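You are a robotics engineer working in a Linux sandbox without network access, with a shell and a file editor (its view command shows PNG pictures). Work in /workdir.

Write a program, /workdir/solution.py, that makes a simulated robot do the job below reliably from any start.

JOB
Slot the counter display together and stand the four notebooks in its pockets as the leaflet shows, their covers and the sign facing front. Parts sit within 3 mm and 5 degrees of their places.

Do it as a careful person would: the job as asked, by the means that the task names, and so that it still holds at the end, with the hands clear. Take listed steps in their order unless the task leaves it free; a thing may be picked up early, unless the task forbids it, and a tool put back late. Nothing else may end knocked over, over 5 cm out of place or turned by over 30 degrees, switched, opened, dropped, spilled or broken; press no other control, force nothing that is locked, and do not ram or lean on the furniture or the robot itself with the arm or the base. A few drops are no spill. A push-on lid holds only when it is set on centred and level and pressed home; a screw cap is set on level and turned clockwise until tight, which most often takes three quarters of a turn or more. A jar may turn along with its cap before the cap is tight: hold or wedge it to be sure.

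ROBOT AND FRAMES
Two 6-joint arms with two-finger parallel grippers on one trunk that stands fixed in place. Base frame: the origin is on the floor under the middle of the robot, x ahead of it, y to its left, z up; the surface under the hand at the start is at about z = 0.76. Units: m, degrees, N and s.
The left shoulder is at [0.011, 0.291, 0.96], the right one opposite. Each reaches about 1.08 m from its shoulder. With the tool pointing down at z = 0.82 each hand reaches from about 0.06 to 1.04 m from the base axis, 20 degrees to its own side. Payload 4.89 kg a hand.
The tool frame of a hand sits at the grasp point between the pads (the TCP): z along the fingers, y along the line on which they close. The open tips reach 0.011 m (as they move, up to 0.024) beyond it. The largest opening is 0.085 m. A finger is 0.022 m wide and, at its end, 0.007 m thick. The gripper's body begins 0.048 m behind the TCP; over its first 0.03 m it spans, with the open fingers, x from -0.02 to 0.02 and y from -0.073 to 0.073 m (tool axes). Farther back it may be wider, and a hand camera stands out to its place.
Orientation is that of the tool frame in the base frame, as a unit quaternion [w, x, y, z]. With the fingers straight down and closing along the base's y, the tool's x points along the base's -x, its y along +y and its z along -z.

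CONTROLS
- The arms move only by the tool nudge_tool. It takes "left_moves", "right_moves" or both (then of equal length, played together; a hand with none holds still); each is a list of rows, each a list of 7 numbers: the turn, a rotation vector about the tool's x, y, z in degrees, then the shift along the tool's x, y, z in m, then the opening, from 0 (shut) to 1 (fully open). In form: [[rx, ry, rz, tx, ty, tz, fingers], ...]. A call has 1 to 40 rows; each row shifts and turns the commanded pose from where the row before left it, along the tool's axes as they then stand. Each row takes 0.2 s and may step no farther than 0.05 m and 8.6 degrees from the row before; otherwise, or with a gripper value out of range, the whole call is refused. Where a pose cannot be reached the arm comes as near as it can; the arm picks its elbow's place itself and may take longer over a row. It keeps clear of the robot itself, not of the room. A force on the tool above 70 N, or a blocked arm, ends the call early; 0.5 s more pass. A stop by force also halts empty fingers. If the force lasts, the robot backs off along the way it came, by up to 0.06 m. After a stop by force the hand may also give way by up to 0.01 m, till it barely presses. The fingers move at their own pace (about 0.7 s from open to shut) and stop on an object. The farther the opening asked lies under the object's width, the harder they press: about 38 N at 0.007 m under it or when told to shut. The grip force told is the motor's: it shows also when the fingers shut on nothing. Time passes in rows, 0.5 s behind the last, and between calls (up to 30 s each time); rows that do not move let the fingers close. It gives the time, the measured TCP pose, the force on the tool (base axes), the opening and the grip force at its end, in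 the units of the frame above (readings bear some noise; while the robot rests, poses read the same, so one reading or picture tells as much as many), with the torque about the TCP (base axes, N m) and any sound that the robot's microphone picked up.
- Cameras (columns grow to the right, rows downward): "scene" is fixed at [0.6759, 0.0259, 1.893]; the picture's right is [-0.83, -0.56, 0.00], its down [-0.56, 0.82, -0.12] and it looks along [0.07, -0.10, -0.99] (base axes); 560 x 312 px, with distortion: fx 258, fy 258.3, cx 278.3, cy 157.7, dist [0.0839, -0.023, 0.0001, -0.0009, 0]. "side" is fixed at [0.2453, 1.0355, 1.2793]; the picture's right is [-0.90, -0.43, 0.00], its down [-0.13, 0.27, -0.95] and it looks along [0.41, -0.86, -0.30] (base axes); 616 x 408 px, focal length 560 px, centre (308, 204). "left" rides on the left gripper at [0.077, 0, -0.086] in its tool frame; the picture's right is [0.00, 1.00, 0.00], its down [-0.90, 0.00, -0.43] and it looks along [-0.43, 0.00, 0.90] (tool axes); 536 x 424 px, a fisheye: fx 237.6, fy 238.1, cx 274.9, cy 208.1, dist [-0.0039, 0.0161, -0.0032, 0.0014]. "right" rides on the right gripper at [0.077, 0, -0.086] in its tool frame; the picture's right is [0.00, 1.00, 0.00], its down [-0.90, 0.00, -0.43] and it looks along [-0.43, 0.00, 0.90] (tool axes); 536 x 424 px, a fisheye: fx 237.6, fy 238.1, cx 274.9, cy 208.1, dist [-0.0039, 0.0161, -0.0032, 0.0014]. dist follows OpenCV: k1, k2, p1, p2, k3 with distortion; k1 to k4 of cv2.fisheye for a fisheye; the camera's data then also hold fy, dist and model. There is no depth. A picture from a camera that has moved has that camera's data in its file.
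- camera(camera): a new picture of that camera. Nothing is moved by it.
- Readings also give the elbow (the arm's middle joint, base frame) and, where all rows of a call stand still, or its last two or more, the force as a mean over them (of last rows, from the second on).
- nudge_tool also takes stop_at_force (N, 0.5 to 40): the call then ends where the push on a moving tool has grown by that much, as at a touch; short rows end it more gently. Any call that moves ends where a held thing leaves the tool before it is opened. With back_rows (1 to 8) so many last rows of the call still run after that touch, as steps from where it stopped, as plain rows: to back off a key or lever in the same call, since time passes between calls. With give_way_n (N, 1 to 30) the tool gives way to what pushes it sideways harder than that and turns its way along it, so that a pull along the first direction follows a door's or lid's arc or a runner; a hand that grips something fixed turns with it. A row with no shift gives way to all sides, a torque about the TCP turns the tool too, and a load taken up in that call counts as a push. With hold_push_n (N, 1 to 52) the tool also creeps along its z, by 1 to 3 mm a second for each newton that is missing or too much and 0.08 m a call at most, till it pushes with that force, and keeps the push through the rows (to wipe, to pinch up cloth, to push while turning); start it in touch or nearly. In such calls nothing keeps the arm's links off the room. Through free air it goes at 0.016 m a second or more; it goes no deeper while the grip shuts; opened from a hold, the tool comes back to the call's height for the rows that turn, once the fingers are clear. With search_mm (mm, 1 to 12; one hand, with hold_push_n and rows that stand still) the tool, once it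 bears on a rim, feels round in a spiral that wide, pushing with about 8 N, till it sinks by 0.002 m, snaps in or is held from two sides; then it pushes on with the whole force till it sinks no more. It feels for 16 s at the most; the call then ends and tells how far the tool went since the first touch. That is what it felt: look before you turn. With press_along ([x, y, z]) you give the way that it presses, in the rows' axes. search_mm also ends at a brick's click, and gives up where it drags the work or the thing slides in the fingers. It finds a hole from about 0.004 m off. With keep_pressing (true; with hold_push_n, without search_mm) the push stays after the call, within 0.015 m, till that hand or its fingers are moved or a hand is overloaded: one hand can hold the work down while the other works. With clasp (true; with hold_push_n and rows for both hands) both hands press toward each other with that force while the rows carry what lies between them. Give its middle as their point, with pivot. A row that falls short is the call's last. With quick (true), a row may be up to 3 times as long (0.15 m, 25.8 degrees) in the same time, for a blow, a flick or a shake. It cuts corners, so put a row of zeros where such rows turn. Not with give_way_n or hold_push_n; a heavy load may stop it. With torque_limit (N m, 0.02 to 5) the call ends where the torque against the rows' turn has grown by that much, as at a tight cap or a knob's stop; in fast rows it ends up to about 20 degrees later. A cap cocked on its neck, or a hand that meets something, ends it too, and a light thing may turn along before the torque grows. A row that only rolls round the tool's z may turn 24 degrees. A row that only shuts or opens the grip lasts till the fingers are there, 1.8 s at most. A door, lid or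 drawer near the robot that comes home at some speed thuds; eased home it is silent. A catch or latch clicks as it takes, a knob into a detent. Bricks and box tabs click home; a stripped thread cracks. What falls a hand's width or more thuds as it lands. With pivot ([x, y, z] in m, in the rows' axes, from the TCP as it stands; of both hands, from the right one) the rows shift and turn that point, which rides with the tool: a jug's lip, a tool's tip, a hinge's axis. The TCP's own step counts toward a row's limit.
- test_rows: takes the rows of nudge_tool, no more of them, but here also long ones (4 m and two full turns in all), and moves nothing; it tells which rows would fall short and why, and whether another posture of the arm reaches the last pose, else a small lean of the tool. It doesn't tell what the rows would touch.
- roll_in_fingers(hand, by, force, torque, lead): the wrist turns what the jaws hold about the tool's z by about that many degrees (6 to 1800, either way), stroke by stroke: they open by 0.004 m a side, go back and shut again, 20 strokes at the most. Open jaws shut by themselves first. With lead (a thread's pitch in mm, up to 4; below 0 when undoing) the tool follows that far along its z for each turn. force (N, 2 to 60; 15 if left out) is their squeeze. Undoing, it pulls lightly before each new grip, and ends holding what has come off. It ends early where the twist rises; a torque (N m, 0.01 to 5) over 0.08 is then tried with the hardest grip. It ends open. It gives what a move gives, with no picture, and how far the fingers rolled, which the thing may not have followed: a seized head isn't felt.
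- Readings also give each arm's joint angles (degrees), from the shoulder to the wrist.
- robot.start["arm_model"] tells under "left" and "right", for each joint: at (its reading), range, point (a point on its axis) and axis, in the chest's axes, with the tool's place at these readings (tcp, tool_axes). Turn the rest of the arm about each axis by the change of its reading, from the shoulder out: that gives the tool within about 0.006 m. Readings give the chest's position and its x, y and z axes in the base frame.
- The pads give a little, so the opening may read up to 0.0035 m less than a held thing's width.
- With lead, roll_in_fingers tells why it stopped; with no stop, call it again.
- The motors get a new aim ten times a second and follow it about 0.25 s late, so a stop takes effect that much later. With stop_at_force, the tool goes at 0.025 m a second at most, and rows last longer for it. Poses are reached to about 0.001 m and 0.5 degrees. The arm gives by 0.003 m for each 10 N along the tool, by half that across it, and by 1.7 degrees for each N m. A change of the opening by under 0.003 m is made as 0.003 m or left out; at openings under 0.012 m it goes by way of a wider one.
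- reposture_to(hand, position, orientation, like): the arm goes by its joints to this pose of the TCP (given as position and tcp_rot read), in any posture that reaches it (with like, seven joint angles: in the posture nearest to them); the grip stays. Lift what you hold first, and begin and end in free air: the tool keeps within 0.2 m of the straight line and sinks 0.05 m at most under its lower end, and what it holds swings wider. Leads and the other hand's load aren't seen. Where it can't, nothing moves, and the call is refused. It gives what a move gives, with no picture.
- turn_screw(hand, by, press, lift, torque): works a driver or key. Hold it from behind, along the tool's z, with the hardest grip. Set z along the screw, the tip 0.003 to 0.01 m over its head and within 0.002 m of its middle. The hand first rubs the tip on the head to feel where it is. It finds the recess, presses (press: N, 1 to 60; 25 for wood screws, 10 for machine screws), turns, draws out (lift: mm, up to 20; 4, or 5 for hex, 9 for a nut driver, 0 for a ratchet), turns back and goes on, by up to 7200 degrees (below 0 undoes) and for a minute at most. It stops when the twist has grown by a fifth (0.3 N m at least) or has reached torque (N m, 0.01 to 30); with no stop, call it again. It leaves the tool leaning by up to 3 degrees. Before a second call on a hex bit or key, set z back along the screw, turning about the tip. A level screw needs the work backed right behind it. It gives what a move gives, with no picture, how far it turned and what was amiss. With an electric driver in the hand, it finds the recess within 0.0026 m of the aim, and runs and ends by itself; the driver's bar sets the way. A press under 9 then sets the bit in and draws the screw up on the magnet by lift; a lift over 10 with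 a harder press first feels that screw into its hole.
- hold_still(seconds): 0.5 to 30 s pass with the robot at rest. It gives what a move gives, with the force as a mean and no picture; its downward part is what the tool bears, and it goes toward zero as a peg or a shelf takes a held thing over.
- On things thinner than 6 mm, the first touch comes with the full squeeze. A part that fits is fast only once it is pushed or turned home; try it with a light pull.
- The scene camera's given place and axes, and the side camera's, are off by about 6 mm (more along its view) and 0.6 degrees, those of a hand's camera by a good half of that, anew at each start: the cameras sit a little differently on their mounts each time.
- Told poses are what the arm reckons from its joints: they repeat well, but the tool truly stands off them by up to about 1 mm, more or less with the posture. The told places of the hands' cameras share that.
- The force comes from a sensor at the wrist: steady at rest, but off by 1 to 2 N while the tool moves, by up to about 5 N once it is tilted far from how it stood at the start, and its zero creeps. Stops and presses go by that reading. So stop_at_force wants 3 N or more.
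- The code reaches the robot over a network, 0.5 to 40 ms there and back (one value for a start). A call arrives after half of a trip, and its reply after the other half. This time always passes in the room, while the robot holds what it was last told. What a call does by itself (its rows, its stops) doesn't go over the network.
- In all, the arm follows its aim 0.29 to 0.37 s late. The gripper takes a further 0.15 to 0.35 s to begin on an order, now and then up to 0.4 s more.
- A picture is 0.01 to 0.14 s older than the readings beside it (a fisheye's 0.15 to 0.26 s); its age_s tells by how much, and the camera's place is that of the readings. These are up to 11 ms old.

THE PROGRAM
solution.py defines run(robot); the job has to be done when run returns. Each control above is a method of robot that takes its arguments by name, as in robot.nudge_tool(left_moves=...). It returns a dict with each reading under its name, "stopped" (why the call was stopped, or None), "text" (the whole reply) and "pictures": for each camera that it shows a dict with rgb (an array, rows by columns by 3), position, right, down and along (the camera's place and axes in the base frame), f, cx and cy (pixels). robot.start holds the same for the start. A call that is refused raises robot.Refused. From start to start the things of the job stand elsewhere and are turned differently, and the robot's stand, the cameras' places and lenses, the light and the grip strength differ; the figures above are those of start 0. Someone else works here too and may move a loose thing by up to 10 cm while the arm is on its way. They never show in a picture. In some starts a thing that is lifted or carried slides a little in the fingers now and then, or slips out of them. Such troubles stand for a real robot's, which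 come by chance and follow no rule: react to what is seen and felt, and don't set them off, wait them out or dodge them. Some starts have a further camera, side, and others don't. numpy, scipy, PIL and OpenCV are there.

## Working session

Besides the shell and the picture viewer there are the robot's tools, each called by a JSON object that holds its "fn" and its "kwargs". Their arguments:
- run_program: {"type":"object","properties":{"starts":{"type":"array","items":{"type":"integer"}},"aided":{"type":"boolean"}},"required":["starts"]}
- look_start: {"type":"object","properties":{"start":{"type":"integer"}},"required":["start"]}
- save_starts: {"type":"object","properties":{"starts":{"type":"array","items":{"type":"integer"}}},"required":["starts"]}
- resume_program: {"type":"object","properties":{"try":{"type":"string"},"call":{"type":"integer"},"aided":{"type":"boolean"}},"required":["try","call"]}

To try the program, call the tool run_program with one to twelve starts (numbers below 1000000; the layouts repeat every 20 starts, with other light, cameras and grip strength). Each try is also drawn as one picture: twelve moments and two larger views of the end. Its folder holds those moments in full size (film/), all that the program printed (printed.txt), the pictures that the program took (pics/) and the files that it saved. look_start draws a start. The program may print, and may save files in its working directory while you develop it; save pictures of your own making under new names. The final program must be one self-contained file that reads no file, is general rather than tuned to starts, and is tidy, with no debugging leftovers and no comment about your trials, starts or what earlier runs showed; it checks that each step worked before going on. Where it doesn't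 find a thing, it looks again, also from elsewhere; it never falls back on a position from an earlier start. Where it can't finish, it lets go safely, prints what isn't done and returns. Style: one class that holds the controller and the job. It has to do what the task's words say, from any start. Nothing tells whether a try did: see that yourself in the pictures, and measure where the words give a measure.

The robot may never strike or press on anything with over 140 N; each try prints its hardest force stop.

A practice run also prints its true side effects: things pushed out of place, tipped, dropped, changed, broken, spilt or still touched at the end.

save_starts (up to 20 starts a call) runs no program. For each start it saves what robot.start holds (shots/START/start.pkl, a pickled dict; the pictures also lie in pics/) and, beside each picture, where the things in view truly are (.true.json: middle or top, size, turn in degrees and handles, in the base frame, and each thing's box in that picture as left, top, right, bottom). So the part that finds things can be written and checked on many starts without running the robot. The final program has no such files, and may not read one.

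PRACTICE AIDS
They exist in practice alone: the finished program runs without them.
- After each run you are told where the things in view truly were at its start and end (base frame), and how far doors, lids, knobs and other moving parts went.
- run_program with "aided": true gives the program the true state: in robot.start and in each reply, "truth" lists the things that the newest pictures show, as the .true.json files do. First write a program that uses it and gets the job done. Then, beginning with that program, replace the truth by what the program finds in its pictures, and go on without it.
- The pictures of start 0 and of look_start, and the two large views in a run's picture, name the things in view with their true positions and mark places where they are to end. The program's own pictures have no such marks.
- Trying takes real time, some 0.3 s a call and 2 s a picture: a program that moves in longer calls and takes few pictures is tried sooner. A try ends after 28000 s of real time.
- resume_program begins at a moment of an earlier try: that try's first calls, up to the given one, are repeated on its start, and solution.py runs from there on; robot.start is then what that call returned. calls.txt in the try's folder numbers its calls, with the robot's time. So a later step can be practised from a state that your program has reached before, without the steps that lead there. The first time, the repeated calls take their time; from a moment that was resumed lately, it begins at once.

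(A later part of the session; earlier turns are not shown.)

```bash
cd /workdir && cat src/a_geo.py && wc -l src/*.py
```

```text
"""Slot the counter display together and stand the four notebooks in its pockets.

The kit is modelled as extruded outlines. The hand cameras are calibrated on the display's
base; racks and parts are found by their colours and measured by their edges. One hand
sets each part while the other watches, and every step is checked in new pictures.
"""
from functools import lru_cache
from types import SimpleNamespace as Record

import cv2
import numpy as np
from scipy.spatial.distance import cdist
from scipy.spatial.transform import Rotation

MM = 0.001
DEG = np.pi / 180
HANDS = ("left", "right")
OTHER = {"left": "right", "right": "left"}
SIDE = {"left": 1, "right": -1}
TABLE = 0.76
FULL_GAP = 0.0853
UP = np.array([0.0, 0.0, 1.0])


# ---------------------------------------------------------------- poses

def frame(place=(0, 0, 0), axes=None):
    pose = np.eye(4)
    pose[:3, 3] = place
    if axes is not None:
        pose[:3, :3] = axes
    return pose


def shift(x=0.0, y=0.0, z=0.0):
    return frame((x, y, z))


def turn(axis, degrees):
    return frame(axes=Rotation.from_euler(axis, degrees, degrees=True).as_matrix())


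def inverse(pose):
    return np.linalg.inv(pose)


def carry(pose, points):
    """Points moved by a pose, or by each pose of a stack."""
    if pose.ndim == 3:
        return points @ pose[:, :3, :3].transpose(0, 2, 1) + pose[:, None, :3, 3]
    return np.asarray(points) @ pose[:3, :3].T + pose[:3, 3]


def to_pose(step):
    """Pose (or stack of poses) from shifts followed by rotation vectors."""
    step = np.asarray(step, float)
    pose = np.zeros(step.shape[:-1] + (4, 4))
    pose[..., :3, :3] = Rotation.from_rotvec(step[..., 3:]).as_matrix()
    pose[..., :3, 3] = step[..., :3]
    pose[..., 3, 3] = 1
    return pose


def to_step(pose):
    return np.r_[pose[:3, 3], Rotation.from_matrix(pose[:3, :3]).as_rotvec()]


def apart(first, second):
    """Distance (m) and angle (degrees) between two poses."""
    step = to_step(inverse(first) @ second)
    return np.linalg.norm(step[:3]), np.linalg.norm(step[3:]) / DEG


def turned(poses, pose):
    """Angles (radians) by which each pose of a stack is turned from one pose."""
    return np.arccos(np.clip((np.sum(poses[:, :3, :3] * pose[:3, :3], (1, 2)) - 1) / 2, -1, 1))


def between(first, second, share):
    return first @ to_pose(to_step(inverse(first) @ second) * share)


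def unit(vectors):
    return vectors / (np.linalg.norm(vectors, axis=-1, keepdims=True) + 1e-12)


def spread(shifts, turns):
    """Six standard deviations from mm and degrees."""
    return np.r_[np.broadcast_to(shifts, 3) * MM, np.broadcast_to(turns, 3) * DEG]


def lattice(*axes):
    return np.stack(np.meshgrid(*axes, indexing="ij"), -1).reshape(-1, len(axes))


def around(limit, step):
    count = int(round(limit / step))
    return np.arange(-count, count + 1) * step


def middles(low, high, step):
    count = max(1, int(round((high - low) / step)))
    return low + (np.arange(count) + 0.5) * (high - low) / count


DOWN = frame(axes=np.diag([-1.0, 1.0, -1.0]))


# ---------------------------------------------------------------- shapes

CELL = 0.25 * MM
RIM = 12


def solid(outline, y0, y1):
    """An outline in x and z (counter-clockwise) extruded along y, with its distance field."""
    low, high = outline.min(0), outline.max(0)
    field = None
    if len(outline) > 4:
        size = np.ceil((high - low) / CELL).astype(int) + 2 * RIM + 1
        mask = np.zeros(size[::-1], np.uint8)
        cv2.fillPoly(mask, [np.round((outline - low) / CELL).astype(np.int32) + RIM], 1)
        outside = cv2.distanceTransform(1 - mask, cv2.DIST_L2, 5)
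        field = (outside - np.maximum(cv2.distanceTransform(mask, cv2.DIST_L2, 5) - 1, 0)) * CELL
    return Record(low=np.array([low[0], y0, low[1]]), high=np.array([high[0], y1, high[1]]),
                  field=field)


def outline_distance(block, x, z):
    rows, columns = block.field.shape
    column = np.clip((x - block.low[0]) / CELL + RIM + 0.5, 0, columns - 1).astype(int)
    row = np.clip((z - block.low[2]) / CELL + RIM + 0.5, 0, rows - 1).astype(int)
    return block.field[row, column]


def solid_distance(block, points):
    beyond = np.maximum(block.low - points, points - block.high)
    flat = np.maximum(beyond[..., 0], beyond[..., 2])
    if block.field is not None:
        flat = np.maximum(flat, outline_distance(block, points[..., 0], points[..., 2]))
    corner = np.hypot(np.maximum(beyond[..., 0], 0), np.maximum(beyond[..., 2], 0))
    flat = np.where(flat > 0, np.maximum(flat, corner), flat)
    across = beyond[..., 1]
    return (np.hypot(np.maximum(flat, 0), np.maximum(across, 0))
            + np.minimum(np.maximum(flat, across), 0))


def edge_samples(start, end, normal, other_normal, step=3 * MM):
    """Rows of point, direction and the two faces' normals along one edge."""
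    start, end = np.asarray(start, float), np.asarray(end, float)
    length = np.linalg.norm(end - start)
    way = (end - start) / length
    return [[start + way * along, way, normal, other_normal]
            for along in middles(0.5 * MM, length - 0.5 * MM, step)]


def prism(outline_mm, y0_mm, y1_mm, colour, rim_colour=None):
    """A shape: solids, samples along the edges, and coloured samples on the faces."""
    outline, y0, y1 = np.array(outline_mm, float) * MM, y0_mm * MM, y1_mm * MM
    block = solid(outline, y0, y1)
    corners = np.insert(outline, 1, 0, axis=1)
    ways = unit(np.roll(corners, -1, 0) - corners)
    outward = np.stack([ways[:, 2], ways[:, 1], -ways[:, 0]], 1)
    across = np.array([0.0, 1.0, 0.0])
    step = 5 * MM
    edges, skin, colours = [], [], []
    for i, (a, b) in enumerate(zip(corners, np.roll(corners, -1, 0))):
        edges += edge_samples(a + y0 * across, b + y0 * across, outward[i], -across)
        edges += edge_samples(a + y1 * across, b + y1 * across, outward[i], across)
        if outward[i] @ ways[i - 1] > 0.3:
            edges += edge_samples(a + y0 * across, a + y1 * across, outward[i], outward[i - 1])
        for along, y in lattice(middles(0, np.linalg.norm(b - a), step), middles(y0, y1, step)):
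            skin.append([a + along * ways[i] + y * across, outward[i]])
            colours.append(rim_colour or colour)
    for x, z in lattice(middles(block.low[0], block.high[0], step),
                        middles(block.low[2], block.high[2], step)):
        if block.field is None or outline_distance(block, x, z) < -MM:
            skin += [[(x, y0, z), -across], [(x, y1, z), across]]
            colours += [colour, colour]
    return Record(solids=[block], low=block.low, high=block.high, edges=np.array(edges),
                  skin=np.array(skin), colours=np.array(colours))


def box(x, y, z, colour, rim_colour=None):
    return prism([(x[0], z[0]), (x[1], z[0]), (x[1], z[1]), (x[0], z[1])], *y, colour, rim_colour)


def joined(*shapes):
    return Record(solids=[block for shape in shapes for block in shape.solids],
                  low=np.min([shape.low for shape in shapes], 0),
                  high=np.max([shape.high for shape in shapes], 0),
                  edges=np.concatenate([shape.edges for shape in shapes]),
                  skin=np.concatenate([shape.skin for shape in shapes]),
                  colours=np.concatenate([shape.colours for shape in shapes]))


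# ---------------------------------------------------------------- the kit (mm)

BASE_TOP = 20
RISER_TOP = 50
TAB = 16
HALF_SLOT = 2.3
CHEEK_PLACES = (103, 0, -103)
CHEEK_SLOTS = {"low panel": (-32, 20), "medium panel": (-16, 28), "tall panel": (0, 36),
               "sign": (30, 40)}
PANEL_HEIGHTS = {"low panel": 55, "medium panel": 80, "tall panel": 105, "sign": 225}
POCKETS = {"green": (-24, -51.5, BASE_TOP), "red": (-24, 51.5, BASE_TOP),
           "purple": (-8, -51.5, RISER_TOP), "orange": (-8, 51.5, RISER_TOP)}
RACK_FLOOR = 8


def base_shape():
    shape = joined(box((-60, 60), (-125, 125), (0, BASE_TOP), "blue"),
                   box((-11.8, -4.2), (14.5, 88.5), (BASE_TOP, RISER_TOP), "wood"),
                   box((-11.8, -4.2), (-88.5, -14.5), (BASE_TOP, RISER_TOP), "wood"))
    slots = []
    for y in CHEEK_PLACES:
        corners = MM * np.array([(-25.3, y - HALF_SLOT, BASE_TOP), (25.3, y - HALF_SLOT, BASE_TOP),
                                 (25.3, y + HALF_SLOT, BASE_TOP), (-25.3, y + HALF_SLOT, BASE_TOP)])
        for a, b in zip(corners, np.roll(corners, -1, 0)):
            slots += edge_samples(a, b, UP, UP)
    shape.edges = np.concatenate([shape.edges, slots])
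    return shape


def cheek_shape():
    def top(x):
        return min(96, 50 + 0.762 * (x + 46))

    outline = [(-46, TAB), (-25, TAB), (-25, 4), (-22.5, 0), (22.5, 0), (25, 4), (25, TAB),
               (46, TAB), (46, 92), (44, 96)]
    for x, depth in reversed(CHEEK_SLOTS.values()):
        back, front = x + HALF_SLOT, x - HALF_SLOT
        outline += [(back + 2, top(back)), (back, top(back) - 4), (back, TAB + depth),
                    (front, TAB + depth), (front, top(front) - 4), (front - 2, top(front))]
    return prism(outline + [(-44, 50), (-46, 46)], -2, 2, "wood")


def panel_shape(name):
    height, depth = PANEL_HEIGHTS[name], CHEEK_SLOTS[name][1]
    outline = [(-118, 4), (-116, 0)]
    for x in sorted(CHEEK_PLACES):
        left, right = x - HALF_SLOT, x + HALF_SLOT
        outline += [(left - 2, 0), (left, 4), (left, depth), (right, depth), (right, 4),
                    (right + 2, 0)]
    outline += [(116, 0), (118, 4), (118, height - 6), (112, height), (-112, height),
                (-118, height - 6)]
    return prism(outline, -2, 2, "blue" if name == "sign" else "white")


def notebook_shape(colour):
    """A notebook; its spiral hides the edges on the left."""
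    shape = box((-47, 47), (-3.5, 3.5), (0, 146), colour, "white")
    shape.edges = shape.edges[shape.edges[:, 0, 0] > -38 * MM]
    shape.colours[shape.skin[:, 0, 0] < -38 * MM] = "any"
    return shape


def rack_shape(half_width, half_length, height, seats, half_gap):
    """A wooden floor with blocks between the seats."""
    walls = [seats[0] - 15] + [y + s * half_gap for y in seats for s in (-1, 1)] + [seats[-1] + 15]
    floor = box((-half_width, half_width), (-half_length, half_length), (0, RACK_FLOOR), "wood")
    return joined(floor, *[box((-half_width, half_width), ends, (RACK_FLOOR, height), "wood")
                           for ends in zip(walls[::2], walls[1::2])])
  264 src/a_geo.py
  203 src/b_robot.py
  263 src/c_vis.py
  429 src/d_ctl.py
  214 src/e_job.py
  187 src/z_dbg.py
 1560 total
```

```bash
cd /workdir && cat src/d_ctl.py
```

```text
# ---------------------------------------------------------------- the controller and the job

CAMERA_PLACE = np.array([0.077, 0.0, -0.086])
CAMERA_AIM = unit(np.array([-0.3, 0.0, 0.95]))
FINGER_ROOM = 13 * MM
FAIR_MATCH = 0.45
GOOD_MATCH = 0.55
DETOUR_COST = 0.6
NOWHERE = np.array([[0.0, 0.0, -9.0, 0.0]])
NoWay = LookupError


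class DisplayBuilder:
    """Drives both arms and builds the display. A step that fails raises RuntimeError."""

    def __init__(self, robot):
        self.robot = robot
        self.reading = robot.start
        chest = frame(robot.start["chest position"], np.array(robot.start["chest axes"]).T)
        self.arms = {hand: arm_geometry(robot.start["arm_model"][hand], chest) for hand in HANDS}
        self.aim = {hand: self.tool(hand) for hand in HANDS}
        self.opening = {hand: FULL_GAP for hand in HANDS}
        self.held = {hand: None for hand in HANDS}
        self.mounts = {hand: Record(pose=np.eye(4), on=None) for hand in HANDS}
        self.table = TABLE
        self.bodies = []
        self.build_kit()

    def build_kit(self):
        """The base, the racks, and the parts with their seats in the racks and in the display.

        A seat has the part's pose in it, the height at which the part enters it, the play
        that the part has there, and the sideways slack at its mouth."""
        def body(name, shape, **more):
            return Record(name=name, shape=shape, on=None, pose=np.eye(4), support=0.0, **more)

        def seat(on, pose, mouth, play, slack):
            return Record(on=on, pose=pose, mouth=mouth * MM, hover=(mouth + 18) * MM, play=play,
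                          slack=slack * MM)

        def rack(name, heading, half_width, half_length, height, rows, half_gap):
            made = body(name, rack_shape(half_width, half_length, height, rows, half_gap), heading=heading)
            made.seats = [seat(made, shift(0, y * MM, RACK_FLOOR * MM), height - RACK_FLOOR,
                               spread((1.5, 0.3, 0.2), (1.2, 0.1, 0.2)), 0.5) for y in rows]
            return made

        def part(name, shape, start, home):
            made = body(name, shape, seat=start, home=home, grasps=face_grasps(shape),
                        thickness=2 * shape.high[1], done=False)
            made.on, made.pose = start.on, start.pose
            return made

        self.base = base = body("base", base_shape(), heading=0)
        self.racks = [rack("panel rack", -90, 85, 99, 30, (-75, -25, 25, 75), 2.5),
                      rack("notebook rack", -90, 50, 99, 43, (-75, -25, 25, 75), 4),
                      rack("cheek rack", 0, 33, 64, 26, (-40, 0, 40), 2.5)]
        panel_seats, notebook_seats, cheek_seats = (made.seats for made in self.racks)
        cheek, across, snug = cheek_shape(), turn("z", -90), spread(0.3, (0.7, 0.2, 0.2))
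        cheeks = [part(name + " cheek", cheek, start,
                       seat(base, shift(0, y * MM, (BASE_TOP - TAB) * MM), TAB, snug, 0.3))
                  for name, start, y in zip(("left", "middle", "right"), cheek_seats[::-1], CHEEK_PLACES)]
        panels = [part(name, panel_shape(name), start,
                       seat(base, shift(CHEEK_SLOTS[name][0] * MM, 0, BASE_TOP * MM) @ across, mouth, snug, 2))
                  for name, start, mouth in zip(PANEL_HEIGHTS, panel_seats, (47, 59, 71, 80))]
        notebooks = {colour: part(colour + " notebook", notebook_shape(colour), start,
                                  seat(base, frame(np.array(POCKETS[colour]) * MM) @ across, mouth,
                                       spread((1.5, 1.5, 0.3), (2, 0.3, 1)), 2))
                     for colour, start, mouth in zip(("green", "purple", "red", "orange"), notebook_seats,
                                                     (80, 75, 80, 75))}
        self.parts = cheeks + panels[:3] + [notebooks[colour] for colour in POCKETS] + panels[3:]

    # ------------------------------------------------------------ readings

    def tool(self, hand):
        axes = Rotation.from_quat(np.roll(self.reading[hand + "_tcp_rot"], -1)).as_matrix()
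        return frame(self.reading[hand + "_position"], axes)

    def joints(self, hand):
        return np.array(self.reading[hand + "_joint angles"])[self.arms[hand].used] * DEG

    def gap(self, hand):
        return float(np.clip(self.reading[hand + "_finger_gap"], 0, FULL_GAP))

    def force(self, hand):
        return np.array(self.reading[hand + "_ft_force"])

    def robot_balls(self, hand, tool=None, gap=None):
        """Balls of an arm and its hand, as they stand or with the tool at another pose."""
        arm = self.arms[hand]
        joints = self.joints(hand)[None] if tool is None else solve_joints(arm, tool[None])[0]
        tool = self.tool(hand) if tool is None else tool
        balls = gripper_balls(round(self.gap(hand), 3) if gap is None else gap)
        return np.concatenate([placed(tool, balls), forward(arm, joints)[1][0]])

    def look(self, hand):
        picture = self.robot.camera(camera=hand)["pictures"][hand]
        own = gripper_balls(round(self.gap(hand), 3))
        own = placed(self.tool(hand), own[own[:, 0] < 0.05])
        balls = np.concatenate([own + (0, 0, 0, MM), self.robot_balls(OTHER[hand]) + (0, 0, 0, 2 * MM)])
        return make_view(picture, hand, self.mounts[hand], balls)

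    # ------------------------------------------------------------ motion

    def send(self, hand, poses, **options):
        """Move through poses, one row each; give the reason if the robot stopped early."""
        opening = min(1.0, self.opening[hand] / FULL_GAP)
        for first in range(0, len(poses), 40):
            rows, at = [], self.aim[hand]
            for pose in poses[first:first + 40]:
                step = to_step(inverse(at) @ pose)
                rows.append([float(value) for value in (*step[3:] / DEG, *step[:3], opening)])
                at = pose
            self.reading = self.robot.nudge_tool(**{hand + "_moves": rows}, **options)
            stopped, tool = self.reading["stopped"], self.tool(hand)
            distance, angle = apart(at, tool)
            if stopped and "row's line" in stopped:
                way = unit(at[:3, 3] - self.aim[hand][:3, 3])
                at = frame(at[:3, 3] + way * (way @ (tool - at)[:3, 3]), at[:3, :3])
            elif stopped or (first + 40 >= len(poses) and (distance > 3 * MM or angle > 1)):
                at = tool
            self.aim[hand] = at
            if self.held[hand]:
                self.held[hand].part.pose = tool @ self.held[hand].pose
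            if stopped:
                return stopped
        return None

    def line(self, hand, goal, step=0.02, rest=2, **options):
        """Move straight to a pose."""
        start = self.aim[hand]
        distance, angle = apart(start, goal)
        count = int(np.ceil(max(distance / step, angle / 5, 1e-6)))
        poses = [between(start, goal, (i + 1) / count) for i in range(count)]
        return self.send(hand, poses + [goal] * rest, **options)

    def set_fingers(self, hand, opening):
        if abs(opening - self.opening[hand]) > MM:
            self.opening[hand] = opening
            self.send(hand, [self.aim[hand]] * 3)

    def clearances(self, hand, joints, gap, other, ignore=None):
        """For each set of joint angles, the distances from the arm and its load to each body,
        the table, the leaflet behind the base, and the other arm's balls."""
        carried, hold = gripper_balls(gap), self.held[hand]
        if hold:
            rim = hold.part.shape.skin[np.abs(hold.part.shape.skin[:, 1, 1]) < 0.5, 0]
            points = np.concatenate([rim[::2], hold.part.shape.skin[::23, 0]])
            carried, ignore = np.r_[carried, placed(hold.pose, np.insert(points, 3, 2 * MM, 1))], hold.part
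        tools, links = forward(self.arms[hand], joints)
        balls = np.concatenate([placed(tools, carried), links], 1)
        x, y, z = np.moveaxis(carry(inverse(self.base.pose), balls[..., :3]), -1, 0)
        leaflet = np.max([(0.135 + 0.45 * z - x) * 0.9, np.abs(y) - 0.27, z - 0.3], 0)
        return np.stack([body_clearance(balls, body) for body in self.bodies if body is not ignore]
                        + [(z - balls[..., 3]).min(1), (leaflet - balls[..., 3]).min(1),
                           ball_clearance(balls, other) / 2], 1)

    def route(self, hand, goal, gap):
        """Joint angles of the corners of a free way from where the hand is to the goal.

        The way keeps a margin from everything, which may shrink toward an end that is tight."""
        arm, other = self.arms[hand], self.robot_balls(OTHER[hand])
        poses = np.array([self.aim[hand], goal])
        ends = solve_joints(arm, poses)[0]
        at_ends = self.clearances(hand, ends, gap, other)
        at_ends -= 0.2 * np.abs(at_ends) + MM

        def free(joints):
            away = cdist(forward(arm, joints)[0][:, :3, 3], poses[:, :3, 3])
            needed = np.minimum(0.02, (at_ends + 0.08 * away[..., None]).min(1))
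            return np.all(self.clearances(hand, joints, gap, other) >= needed, 1)

        def free_between(first, last):
            line = np.linspace(first, last, 2 + int(np.linalg.norm((first - last) * LEVERS) / 0.008))
            return free(line[len(line) // 8::4]).all() and free(line).all()

        def samples(count=60):
            chance = np.random.default_rng(0)
            for size in (0.5, 0.8, 1, 0.3) * 4:
                share = np.clip(chance.uniform(-0.5, 1.5, (count, 1)), 0, 1)
                tools = forward(arm, ends[0] + share * (ends[1] - ends[0]))[0]
                ways = chance.normal((-0.04, 0, 0.1), (0.1, 0.14, 0.07), (count, 3))
                tools[:, :3, 3] += size * ways * (chance.random((count, 3)) < (0.5, 0.5, 0.9))
                turns = size * chance.normal(0, 0.3, (count, 3)) * (chance.random((count, 1)) < 0.3)
                joints, ease = solve_joints(arm, tools @ to_pose(np.c_[0 * turns, turns]))
                yield from joints[(ease > 8) & free(joints)]

        way = list(ends) if free_between(*ends) else find_way(*ends, samples(), free_between)
        if way is None:
            raise NoWay(f"the {hand} hand finds no free way")
        return way

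    def travel(self, hand, goal, opening=None, **options):
        """Move round obstacles to a pose, slowing at the corners and setting the fingers on the way."""
        opening = self.opening[hand] if opening is None else opening
        pace = 0.025 if self.held[hand] else 0.036
        for _ in range(3):
            distance, angle = apart(self.aim[hand], goal)
            if distance < 0.5 * MM and angle < 0.2:
                break
            corners = self.route(hand, goal, round(max(self.gap(hand), opening), 3))
            poses = []
            for first, last in zip(corners, corners[1:]):
                fine = forward(self.arms[hand], np.linspace(first, last, 9))[0]
                distance, angle = np.max(list(map(apart, fine[:-1], fine[1:])), 0) * 8
                count = int(max(distance / pace, angle / 6)) + 4
                speeds = np.minimum(3, np.minimum(np.arange(count) + 0.5, count - 0.5 - np.arange(count)))
                shares = np.cumsum(speeds)[:, None] / speeds.sum()
                poses += list(forward(self.arms[hand], first + shares * (last - first))[0])
            self.opening[hand] = opening
            stopped = self.send(hand, poses + [goal] * 3, **options)
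            self.check_hold(hand)
            if stopped:
                raise RuntimeError(f"the {hand} hand was stopped on its way: {stopped}")
        if apart(self.aim[hand], goal)[0] > 5 * MM:
            raise NoWay(f"the {hand} hand does not reach its goal")
        self.set_fingers(hand, opening)

    def park(self, hand):
        self.travel(hand, shift(0.45, 0.36 * SIDE[hand], 1.12) @ DOWN)

    def check_hold(self, hand):
        hold = self.held[hand]
        if hold and abs(self.gap(hand) - hold.part.thickness) > 2.5 * MM:
            self.held[hand] = None
            raise RuntimeError(f"the {hold.part.name} left the fingers")

    # ------------------------------------------------------------ looking

    def viewpoints(self, hand, target, cost, others):
        """Free tool poses whose camera looks at the target, the cheapest first.

        cost is given the tool poses, the directions from the target to the camera, and the
        camera's distances."""
        yaw, lean, side, distance = lattice(around(120, 15), np.arange(-60, 31, 10), around(45, 15),
                                            (0.19, 0.23, 0.28, 0.34)).T
        axes = Rotation.from_euler("ZYX", np.c_[yaw, lean, side], degrees=True).as_matrix()
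        tools = np.tile(np.eye(4), (len(axes), 1, 1))
        tools[:, :3, :3] = axes @ DOWN[:3, :3]
        outward = -tools[:, :3, :3] @ CAMERA_AIM
        tools[:, :3, 3] = target + outward * distance[:, None] - tools[:, :3, :3] @ CAMERA_PLACE
        joints, ease = solve_joints(self.arms[hand], tools)
        costs = (cost(tools, outward, distance) + np.maximum(0, 30 - ease) / 60
                 + np.maximum(0, 65 * DEG - joints[:, 3]))
        for index in np.argsort(costs):
            if ease[index] > 15 and self.clearances(hand, joints[index][None], FULL_GAP, others).min() > 0.025:
                yield tools[index]

    def go_to_first(self, hand, poses):
        """Go, with open fingers, to the first of the poses that the hand finds a way to."""
        for pose, _ in zip(poses, range(6)):
            try:
                return self.travel(hand, pose, FULL_GAP)
            except NoWay:
                continue
        raise NoWay(f"the {hand} hand finds no place to look from")

    def look_at(self, hand, target, wish, distance):
        """Take a picture of a point, with the tool turned about as wished."""
        def cost(tools, _, distances):
            return turned(tools, wish) + 4 * np.abs(distances - distance)

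        self.go_to_first(hand, self.viewpoints(hand, target, cost, self.robot_balls(OTHER[hand])))
        return self.look(hand)

    def find(self, views, body, near=None):
        """Search the table for the base or a rack with its parts; give how well it matches."""
        members = family(body, self.bodies)
        others = [other for other in self.bodies if all(other is not member for member in members)]
        spots = lattice(np.arange(0.45, 1.11, 0.015), np.arange(-0.7, 0.71, 0.015))
        if near is not None:
            spots = spots[np.linalg.norm(spots - near[:2], axis=1) < 0.2]
        for other in others:
            probes = np.insert(spots, 2, TABLE + 4 * MM, 1)
            local = carry(inverse(other.pose), probes)
            spots = spots[np.min([solid_distance(block, local) for block in other.shape.solids], 0) > 0.015]
        points = np.concatenate([carry(inverse(body.pose) @ m.pose, m.shape.skin[:, 0]) for m in members])
        colours = np.concatenate([m.shape.colours for m in members])
        pick = np.nonzero(~np.isin(colours, ("white", "any")) & (points[:, 2] > 10 * MM))[0]
        pick = np.random.default_rng(0).permutation(pick)[:120]
        poses = np.tile(turn("z", body.heading), (len(spots), 1, 1))
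        poses[:, :3, 3] = np.insert(spots, 2, TABLE, 1)
        rough = sum(look_up(view, view.tints, [view.names.index(c) for c in colours[pick]],
                            points[pick], poses).mean(1) for view in views)
        trials = []
        for _ in range(3):
            centre = spots[rough.argmax()]
            rough = np.where(np.linalg.norm(spots - centre, axis=1) < 0.08, -1, rough)
            for yaw in around(60, 12):
                relocate(body, shift(*centre, self.table) @ turn("z", body.heading + yaw), self.bodies)
                steps = lattice(around(0.048, 0.008), around(0.048, 0.008), [0], [0], [0], [0])
                trials.append((search(views, body, self.bodies, steps, coarse=True), body.pose))
        results = []
        for _, pose in sorted(trials, key=lambda trial: -trial[0])[:5]:
            relocate(body, pose, self.bodies)
            self.shuffle(views, body, 0.012, 9, coarse=True)
            results.append((self.shuffle(views, body, 0.004, 3), body.pose))
        score, pose = max(results, key=lambda result: result[0])
        relocate(body, pose, self.bodies)
        return score

    def shuffle(self, views, body, reach, angle, coarse=False):
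        """Search about the present place of a thing that stands on the table."""
        steps = lattice(around(reach, reach / 3), around(reach, reach / 3), [0], [0], [0],
                        around(angle, angle / 3) * DEG)
        return search(views, body, self.bodies, steps, coarse=coarse)

    def freedoms(self, body):
        """How far a thing on the table, and each part in it, may be from where it is expected."""
        heading = np.arctan2(body.pose[1, 0], body.pose[0, 0]) / DEG
        level = shift(*body.pose[:2, 3], self.table) @ turn("z", heading)
        return ([(body, spread((5, 5, 1), (0.15, 0.15, 3)), level)]
                + [(part, part.seat.play, part.seat.pose) for part in family(body, self.bodies)[1:]])

    def match(self, views, members):
        return agreement(views, members, self.bodies, np.eye(4)[None]).mean()

    def locate(self, views, body):
        """Bring the place of the base or a rack up to date; tell whether the views show it."""
        members = family(body, self.bodies)
        before = [member.pose for member in members]
        for effort in range(3):
            if effort == 1:
                self.shuffle(views, body, 0.012, 6, coarse=True)
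            elif effort == 2:
                self.find(views, body, near=body.pose[:3, 3])
            self.shuffle(views, body, 0.003, 0.9)
            refine(views, members, self.bodies, self.freedoms(body))
            if self.match(views, members) > GOOD_MATCH:
                return True
            for member, pose in zip(members, before):
                member.pose = pose
        return False

    def survey(self):
        """Find the base and the racks from above, from further places if need be."""
        for hand in HANDS:
            start = self.aim[hand]
            self.line(hand, frame(np.r_[start[:2, 3], max(1.15, start[2, 3])], start[:3, :3]), 0.03, 0)
        missing = [self.base] + self.racks
        for x, y, lean in ((0.58, 0.24, -10), (0.65, 0.4, 0), (0.5, 0.15, -20)):
            for hand in HANDS:
                self.line(hand, shift(x, y * SIDE[hand], 1.15) @ turn("y", lean) @ DOWN, 0.03, 4)
            views = [self.look(hand) for hand in HANDS]
            for body in list(missing):
                members = family(body, self.parts)
                self.bodies += members
                if self.find(views, body) > FAIR_MATCH:
                    missing = [other for other in missing if other is not body]
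                else:
                    del self.bodies[-len(members):]
            if not missing:
                return views
        raise RuntimeError("not found: " + ", ".join(body.name for body in missing))

    def calibrate(self, hand):
        """Work out how the camera sits on the hand from several views of the base."""
        base, mount, views = self.base, self.mounts[hand], []
        side = SIDE[hand]
        for yaw, lean, tilt in ((0, 0, 0), (0, -35, 0), (-70 * side, -10, 0), (-20 * side, 0, -30 * side),
                                (0, 10, 20 * side), (60 * side, 0, 0)):
            wish = turn("z", yaw) @ turn("y", lean) @ turn("x", tilt) @ DOWN
            views.append(self.look_at(hand, carry(base.pose, (0, 0, BASE_TOP * MM)), wish, 0.22))
        self.shuffle(views, base, 0.009, 2, coarse=True)
        level = frame(np.r_[base.pose[:2, 3], TABLE], base.pose[:3, :3])
        free = [(mount, spread(4, 0.4), np.eye(4)), (base, spread((10, 10, 2), (0.1, 0.1, 2)), level)]
        refine(views, [base], self.bodies, free, (8, 6, 4, 3))
        free += [(view, spread(0.3, 0.05), np.eye(4)) for view in views]
        refine(views, [base], self.bodies, free, (2, 1.5, 1.5))
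        if base.support < 0.5:
            raise RuntimeError(f"the {hand} camera does not see the base clearly")
        self.table = base.pose[2, 3]

    # ------------------------------------------------------------ choosing a grasp

    def stand_off(self, part, grasp):
        """The tool pose, in the part's frame, from which the open fingers slide onto it."""
        skin = carry(inverse(grasp), part.shape.skin[:, 0])
        depth = 0.024 - skin[np.abs(skin[:, 0]) < 0.016, 2].min()
        return grasp @ shift(z=-depth - 0.012)

    def sweep(self, part, pose, grasp, rise):
        """Tool poses on the way onto a part at a pose, and up with it."""
        tool, stand_off = pose @ grasp, pose @ self.stand_off(part, grasp)
        return np.array([between(tool, stand_off, share) for share in (0, 0.25, 0.5, 1)]
                        + [shift(z=rise * share) @ tool for share in (0.3, 0.6, 1)])

    def plan_grasp(self, part, seat):
        """The hand and the grasp that serve best both where the part is and in the given seat."""
        grasps, shares = part.grasps
        goal, rise, gap = seat.on.pose @ seat.pose, part.seat.hover, part.thickness + FINGER_ROOM
        plain = (3 * np.maximum(0, 0.65 - shares) + 0.5 * np.arccos(-grasps[:, 2, 2].clip(-1, 1))
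                 + 0.5 * np.abs(grasps[:, 0, 3]) / part.shape.high[0])
        costs = []
        for hand in HANDS:
            stations = (part.pose, shift(z=rise) @ part.pose, goal, shift(z=seat.hover) @ goal)
            solved = [solve_joints(self.arms[hand], station @ grasps) for station in stations]
            ease = np.min([ease for _, ease in solved], 0)
            roll = np.max([np.abs(joints[:, 5]) for joints, _ in solved], 0)
            cost = plain + np.maximum(0, 35 - ease) / 25 + 0.03 * roll ** 2
            cost += 0.2 * (SIDE[hand] * (part.pose[1, 3] - goal[1, 3]) < 0)
            costs.append(np.where((ease > 10) & (grasps[:, 2, 2] < 0.01), cost, np.inf))
        costs = np.concatenate(costs)
        order = np.argsort(costs)[:np.isfinite(costs).sum()]
        others = [body for body in self.bodies if body is not part]
        best = Record(cost=np.inf)
        for first in range(0, len(order), 100):
            batch = order[first:first + 100]
            if costs[batch[0]] > best.cost:
                break
            room = np.full(len(batch), 8 * MM)
            for pose in (part.pose, goal):
                balls = placed(pose @ grasps[batch % len(grasps)], gripper_balls(gap))
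                for body in others:
                    if np.linalg.norm(body.pose[:2, 3] - pose[:2, 3]) < 0.35:
                        room = np.minimum(room, body_clearance(balls, body, 8 * MM))
            for index, least in zip(batch, room):
                if least > 3 * MM and costs[index] + 60 * (8 * MM - least) < best.cost:
                    hand, grasp = HANDS[index // len(grasps)], grasps[index % len(grasps)]
                    tools = np.concatenate([self.sweep(part, part.pose, grasp, rise),
                                            self.sweep(part, goal, grasp, seat.hover)])
                    joints, ease = solve_joints(self.arms[hand], tools)
                    found = self.clearances(hand, joints, gap, NOWHERE, part).min(0)
                    least = min(least, found[:-2].min(), found[-2] + 0.03)
                    cost = costs[index] + 60 * (8 * MM - least)
                    if least > 3 * MM and ease.min() > 10 and cost < best.cost:
                        best = Record(cost=cost, hand=hand, grasp=grasp)
        return best
```

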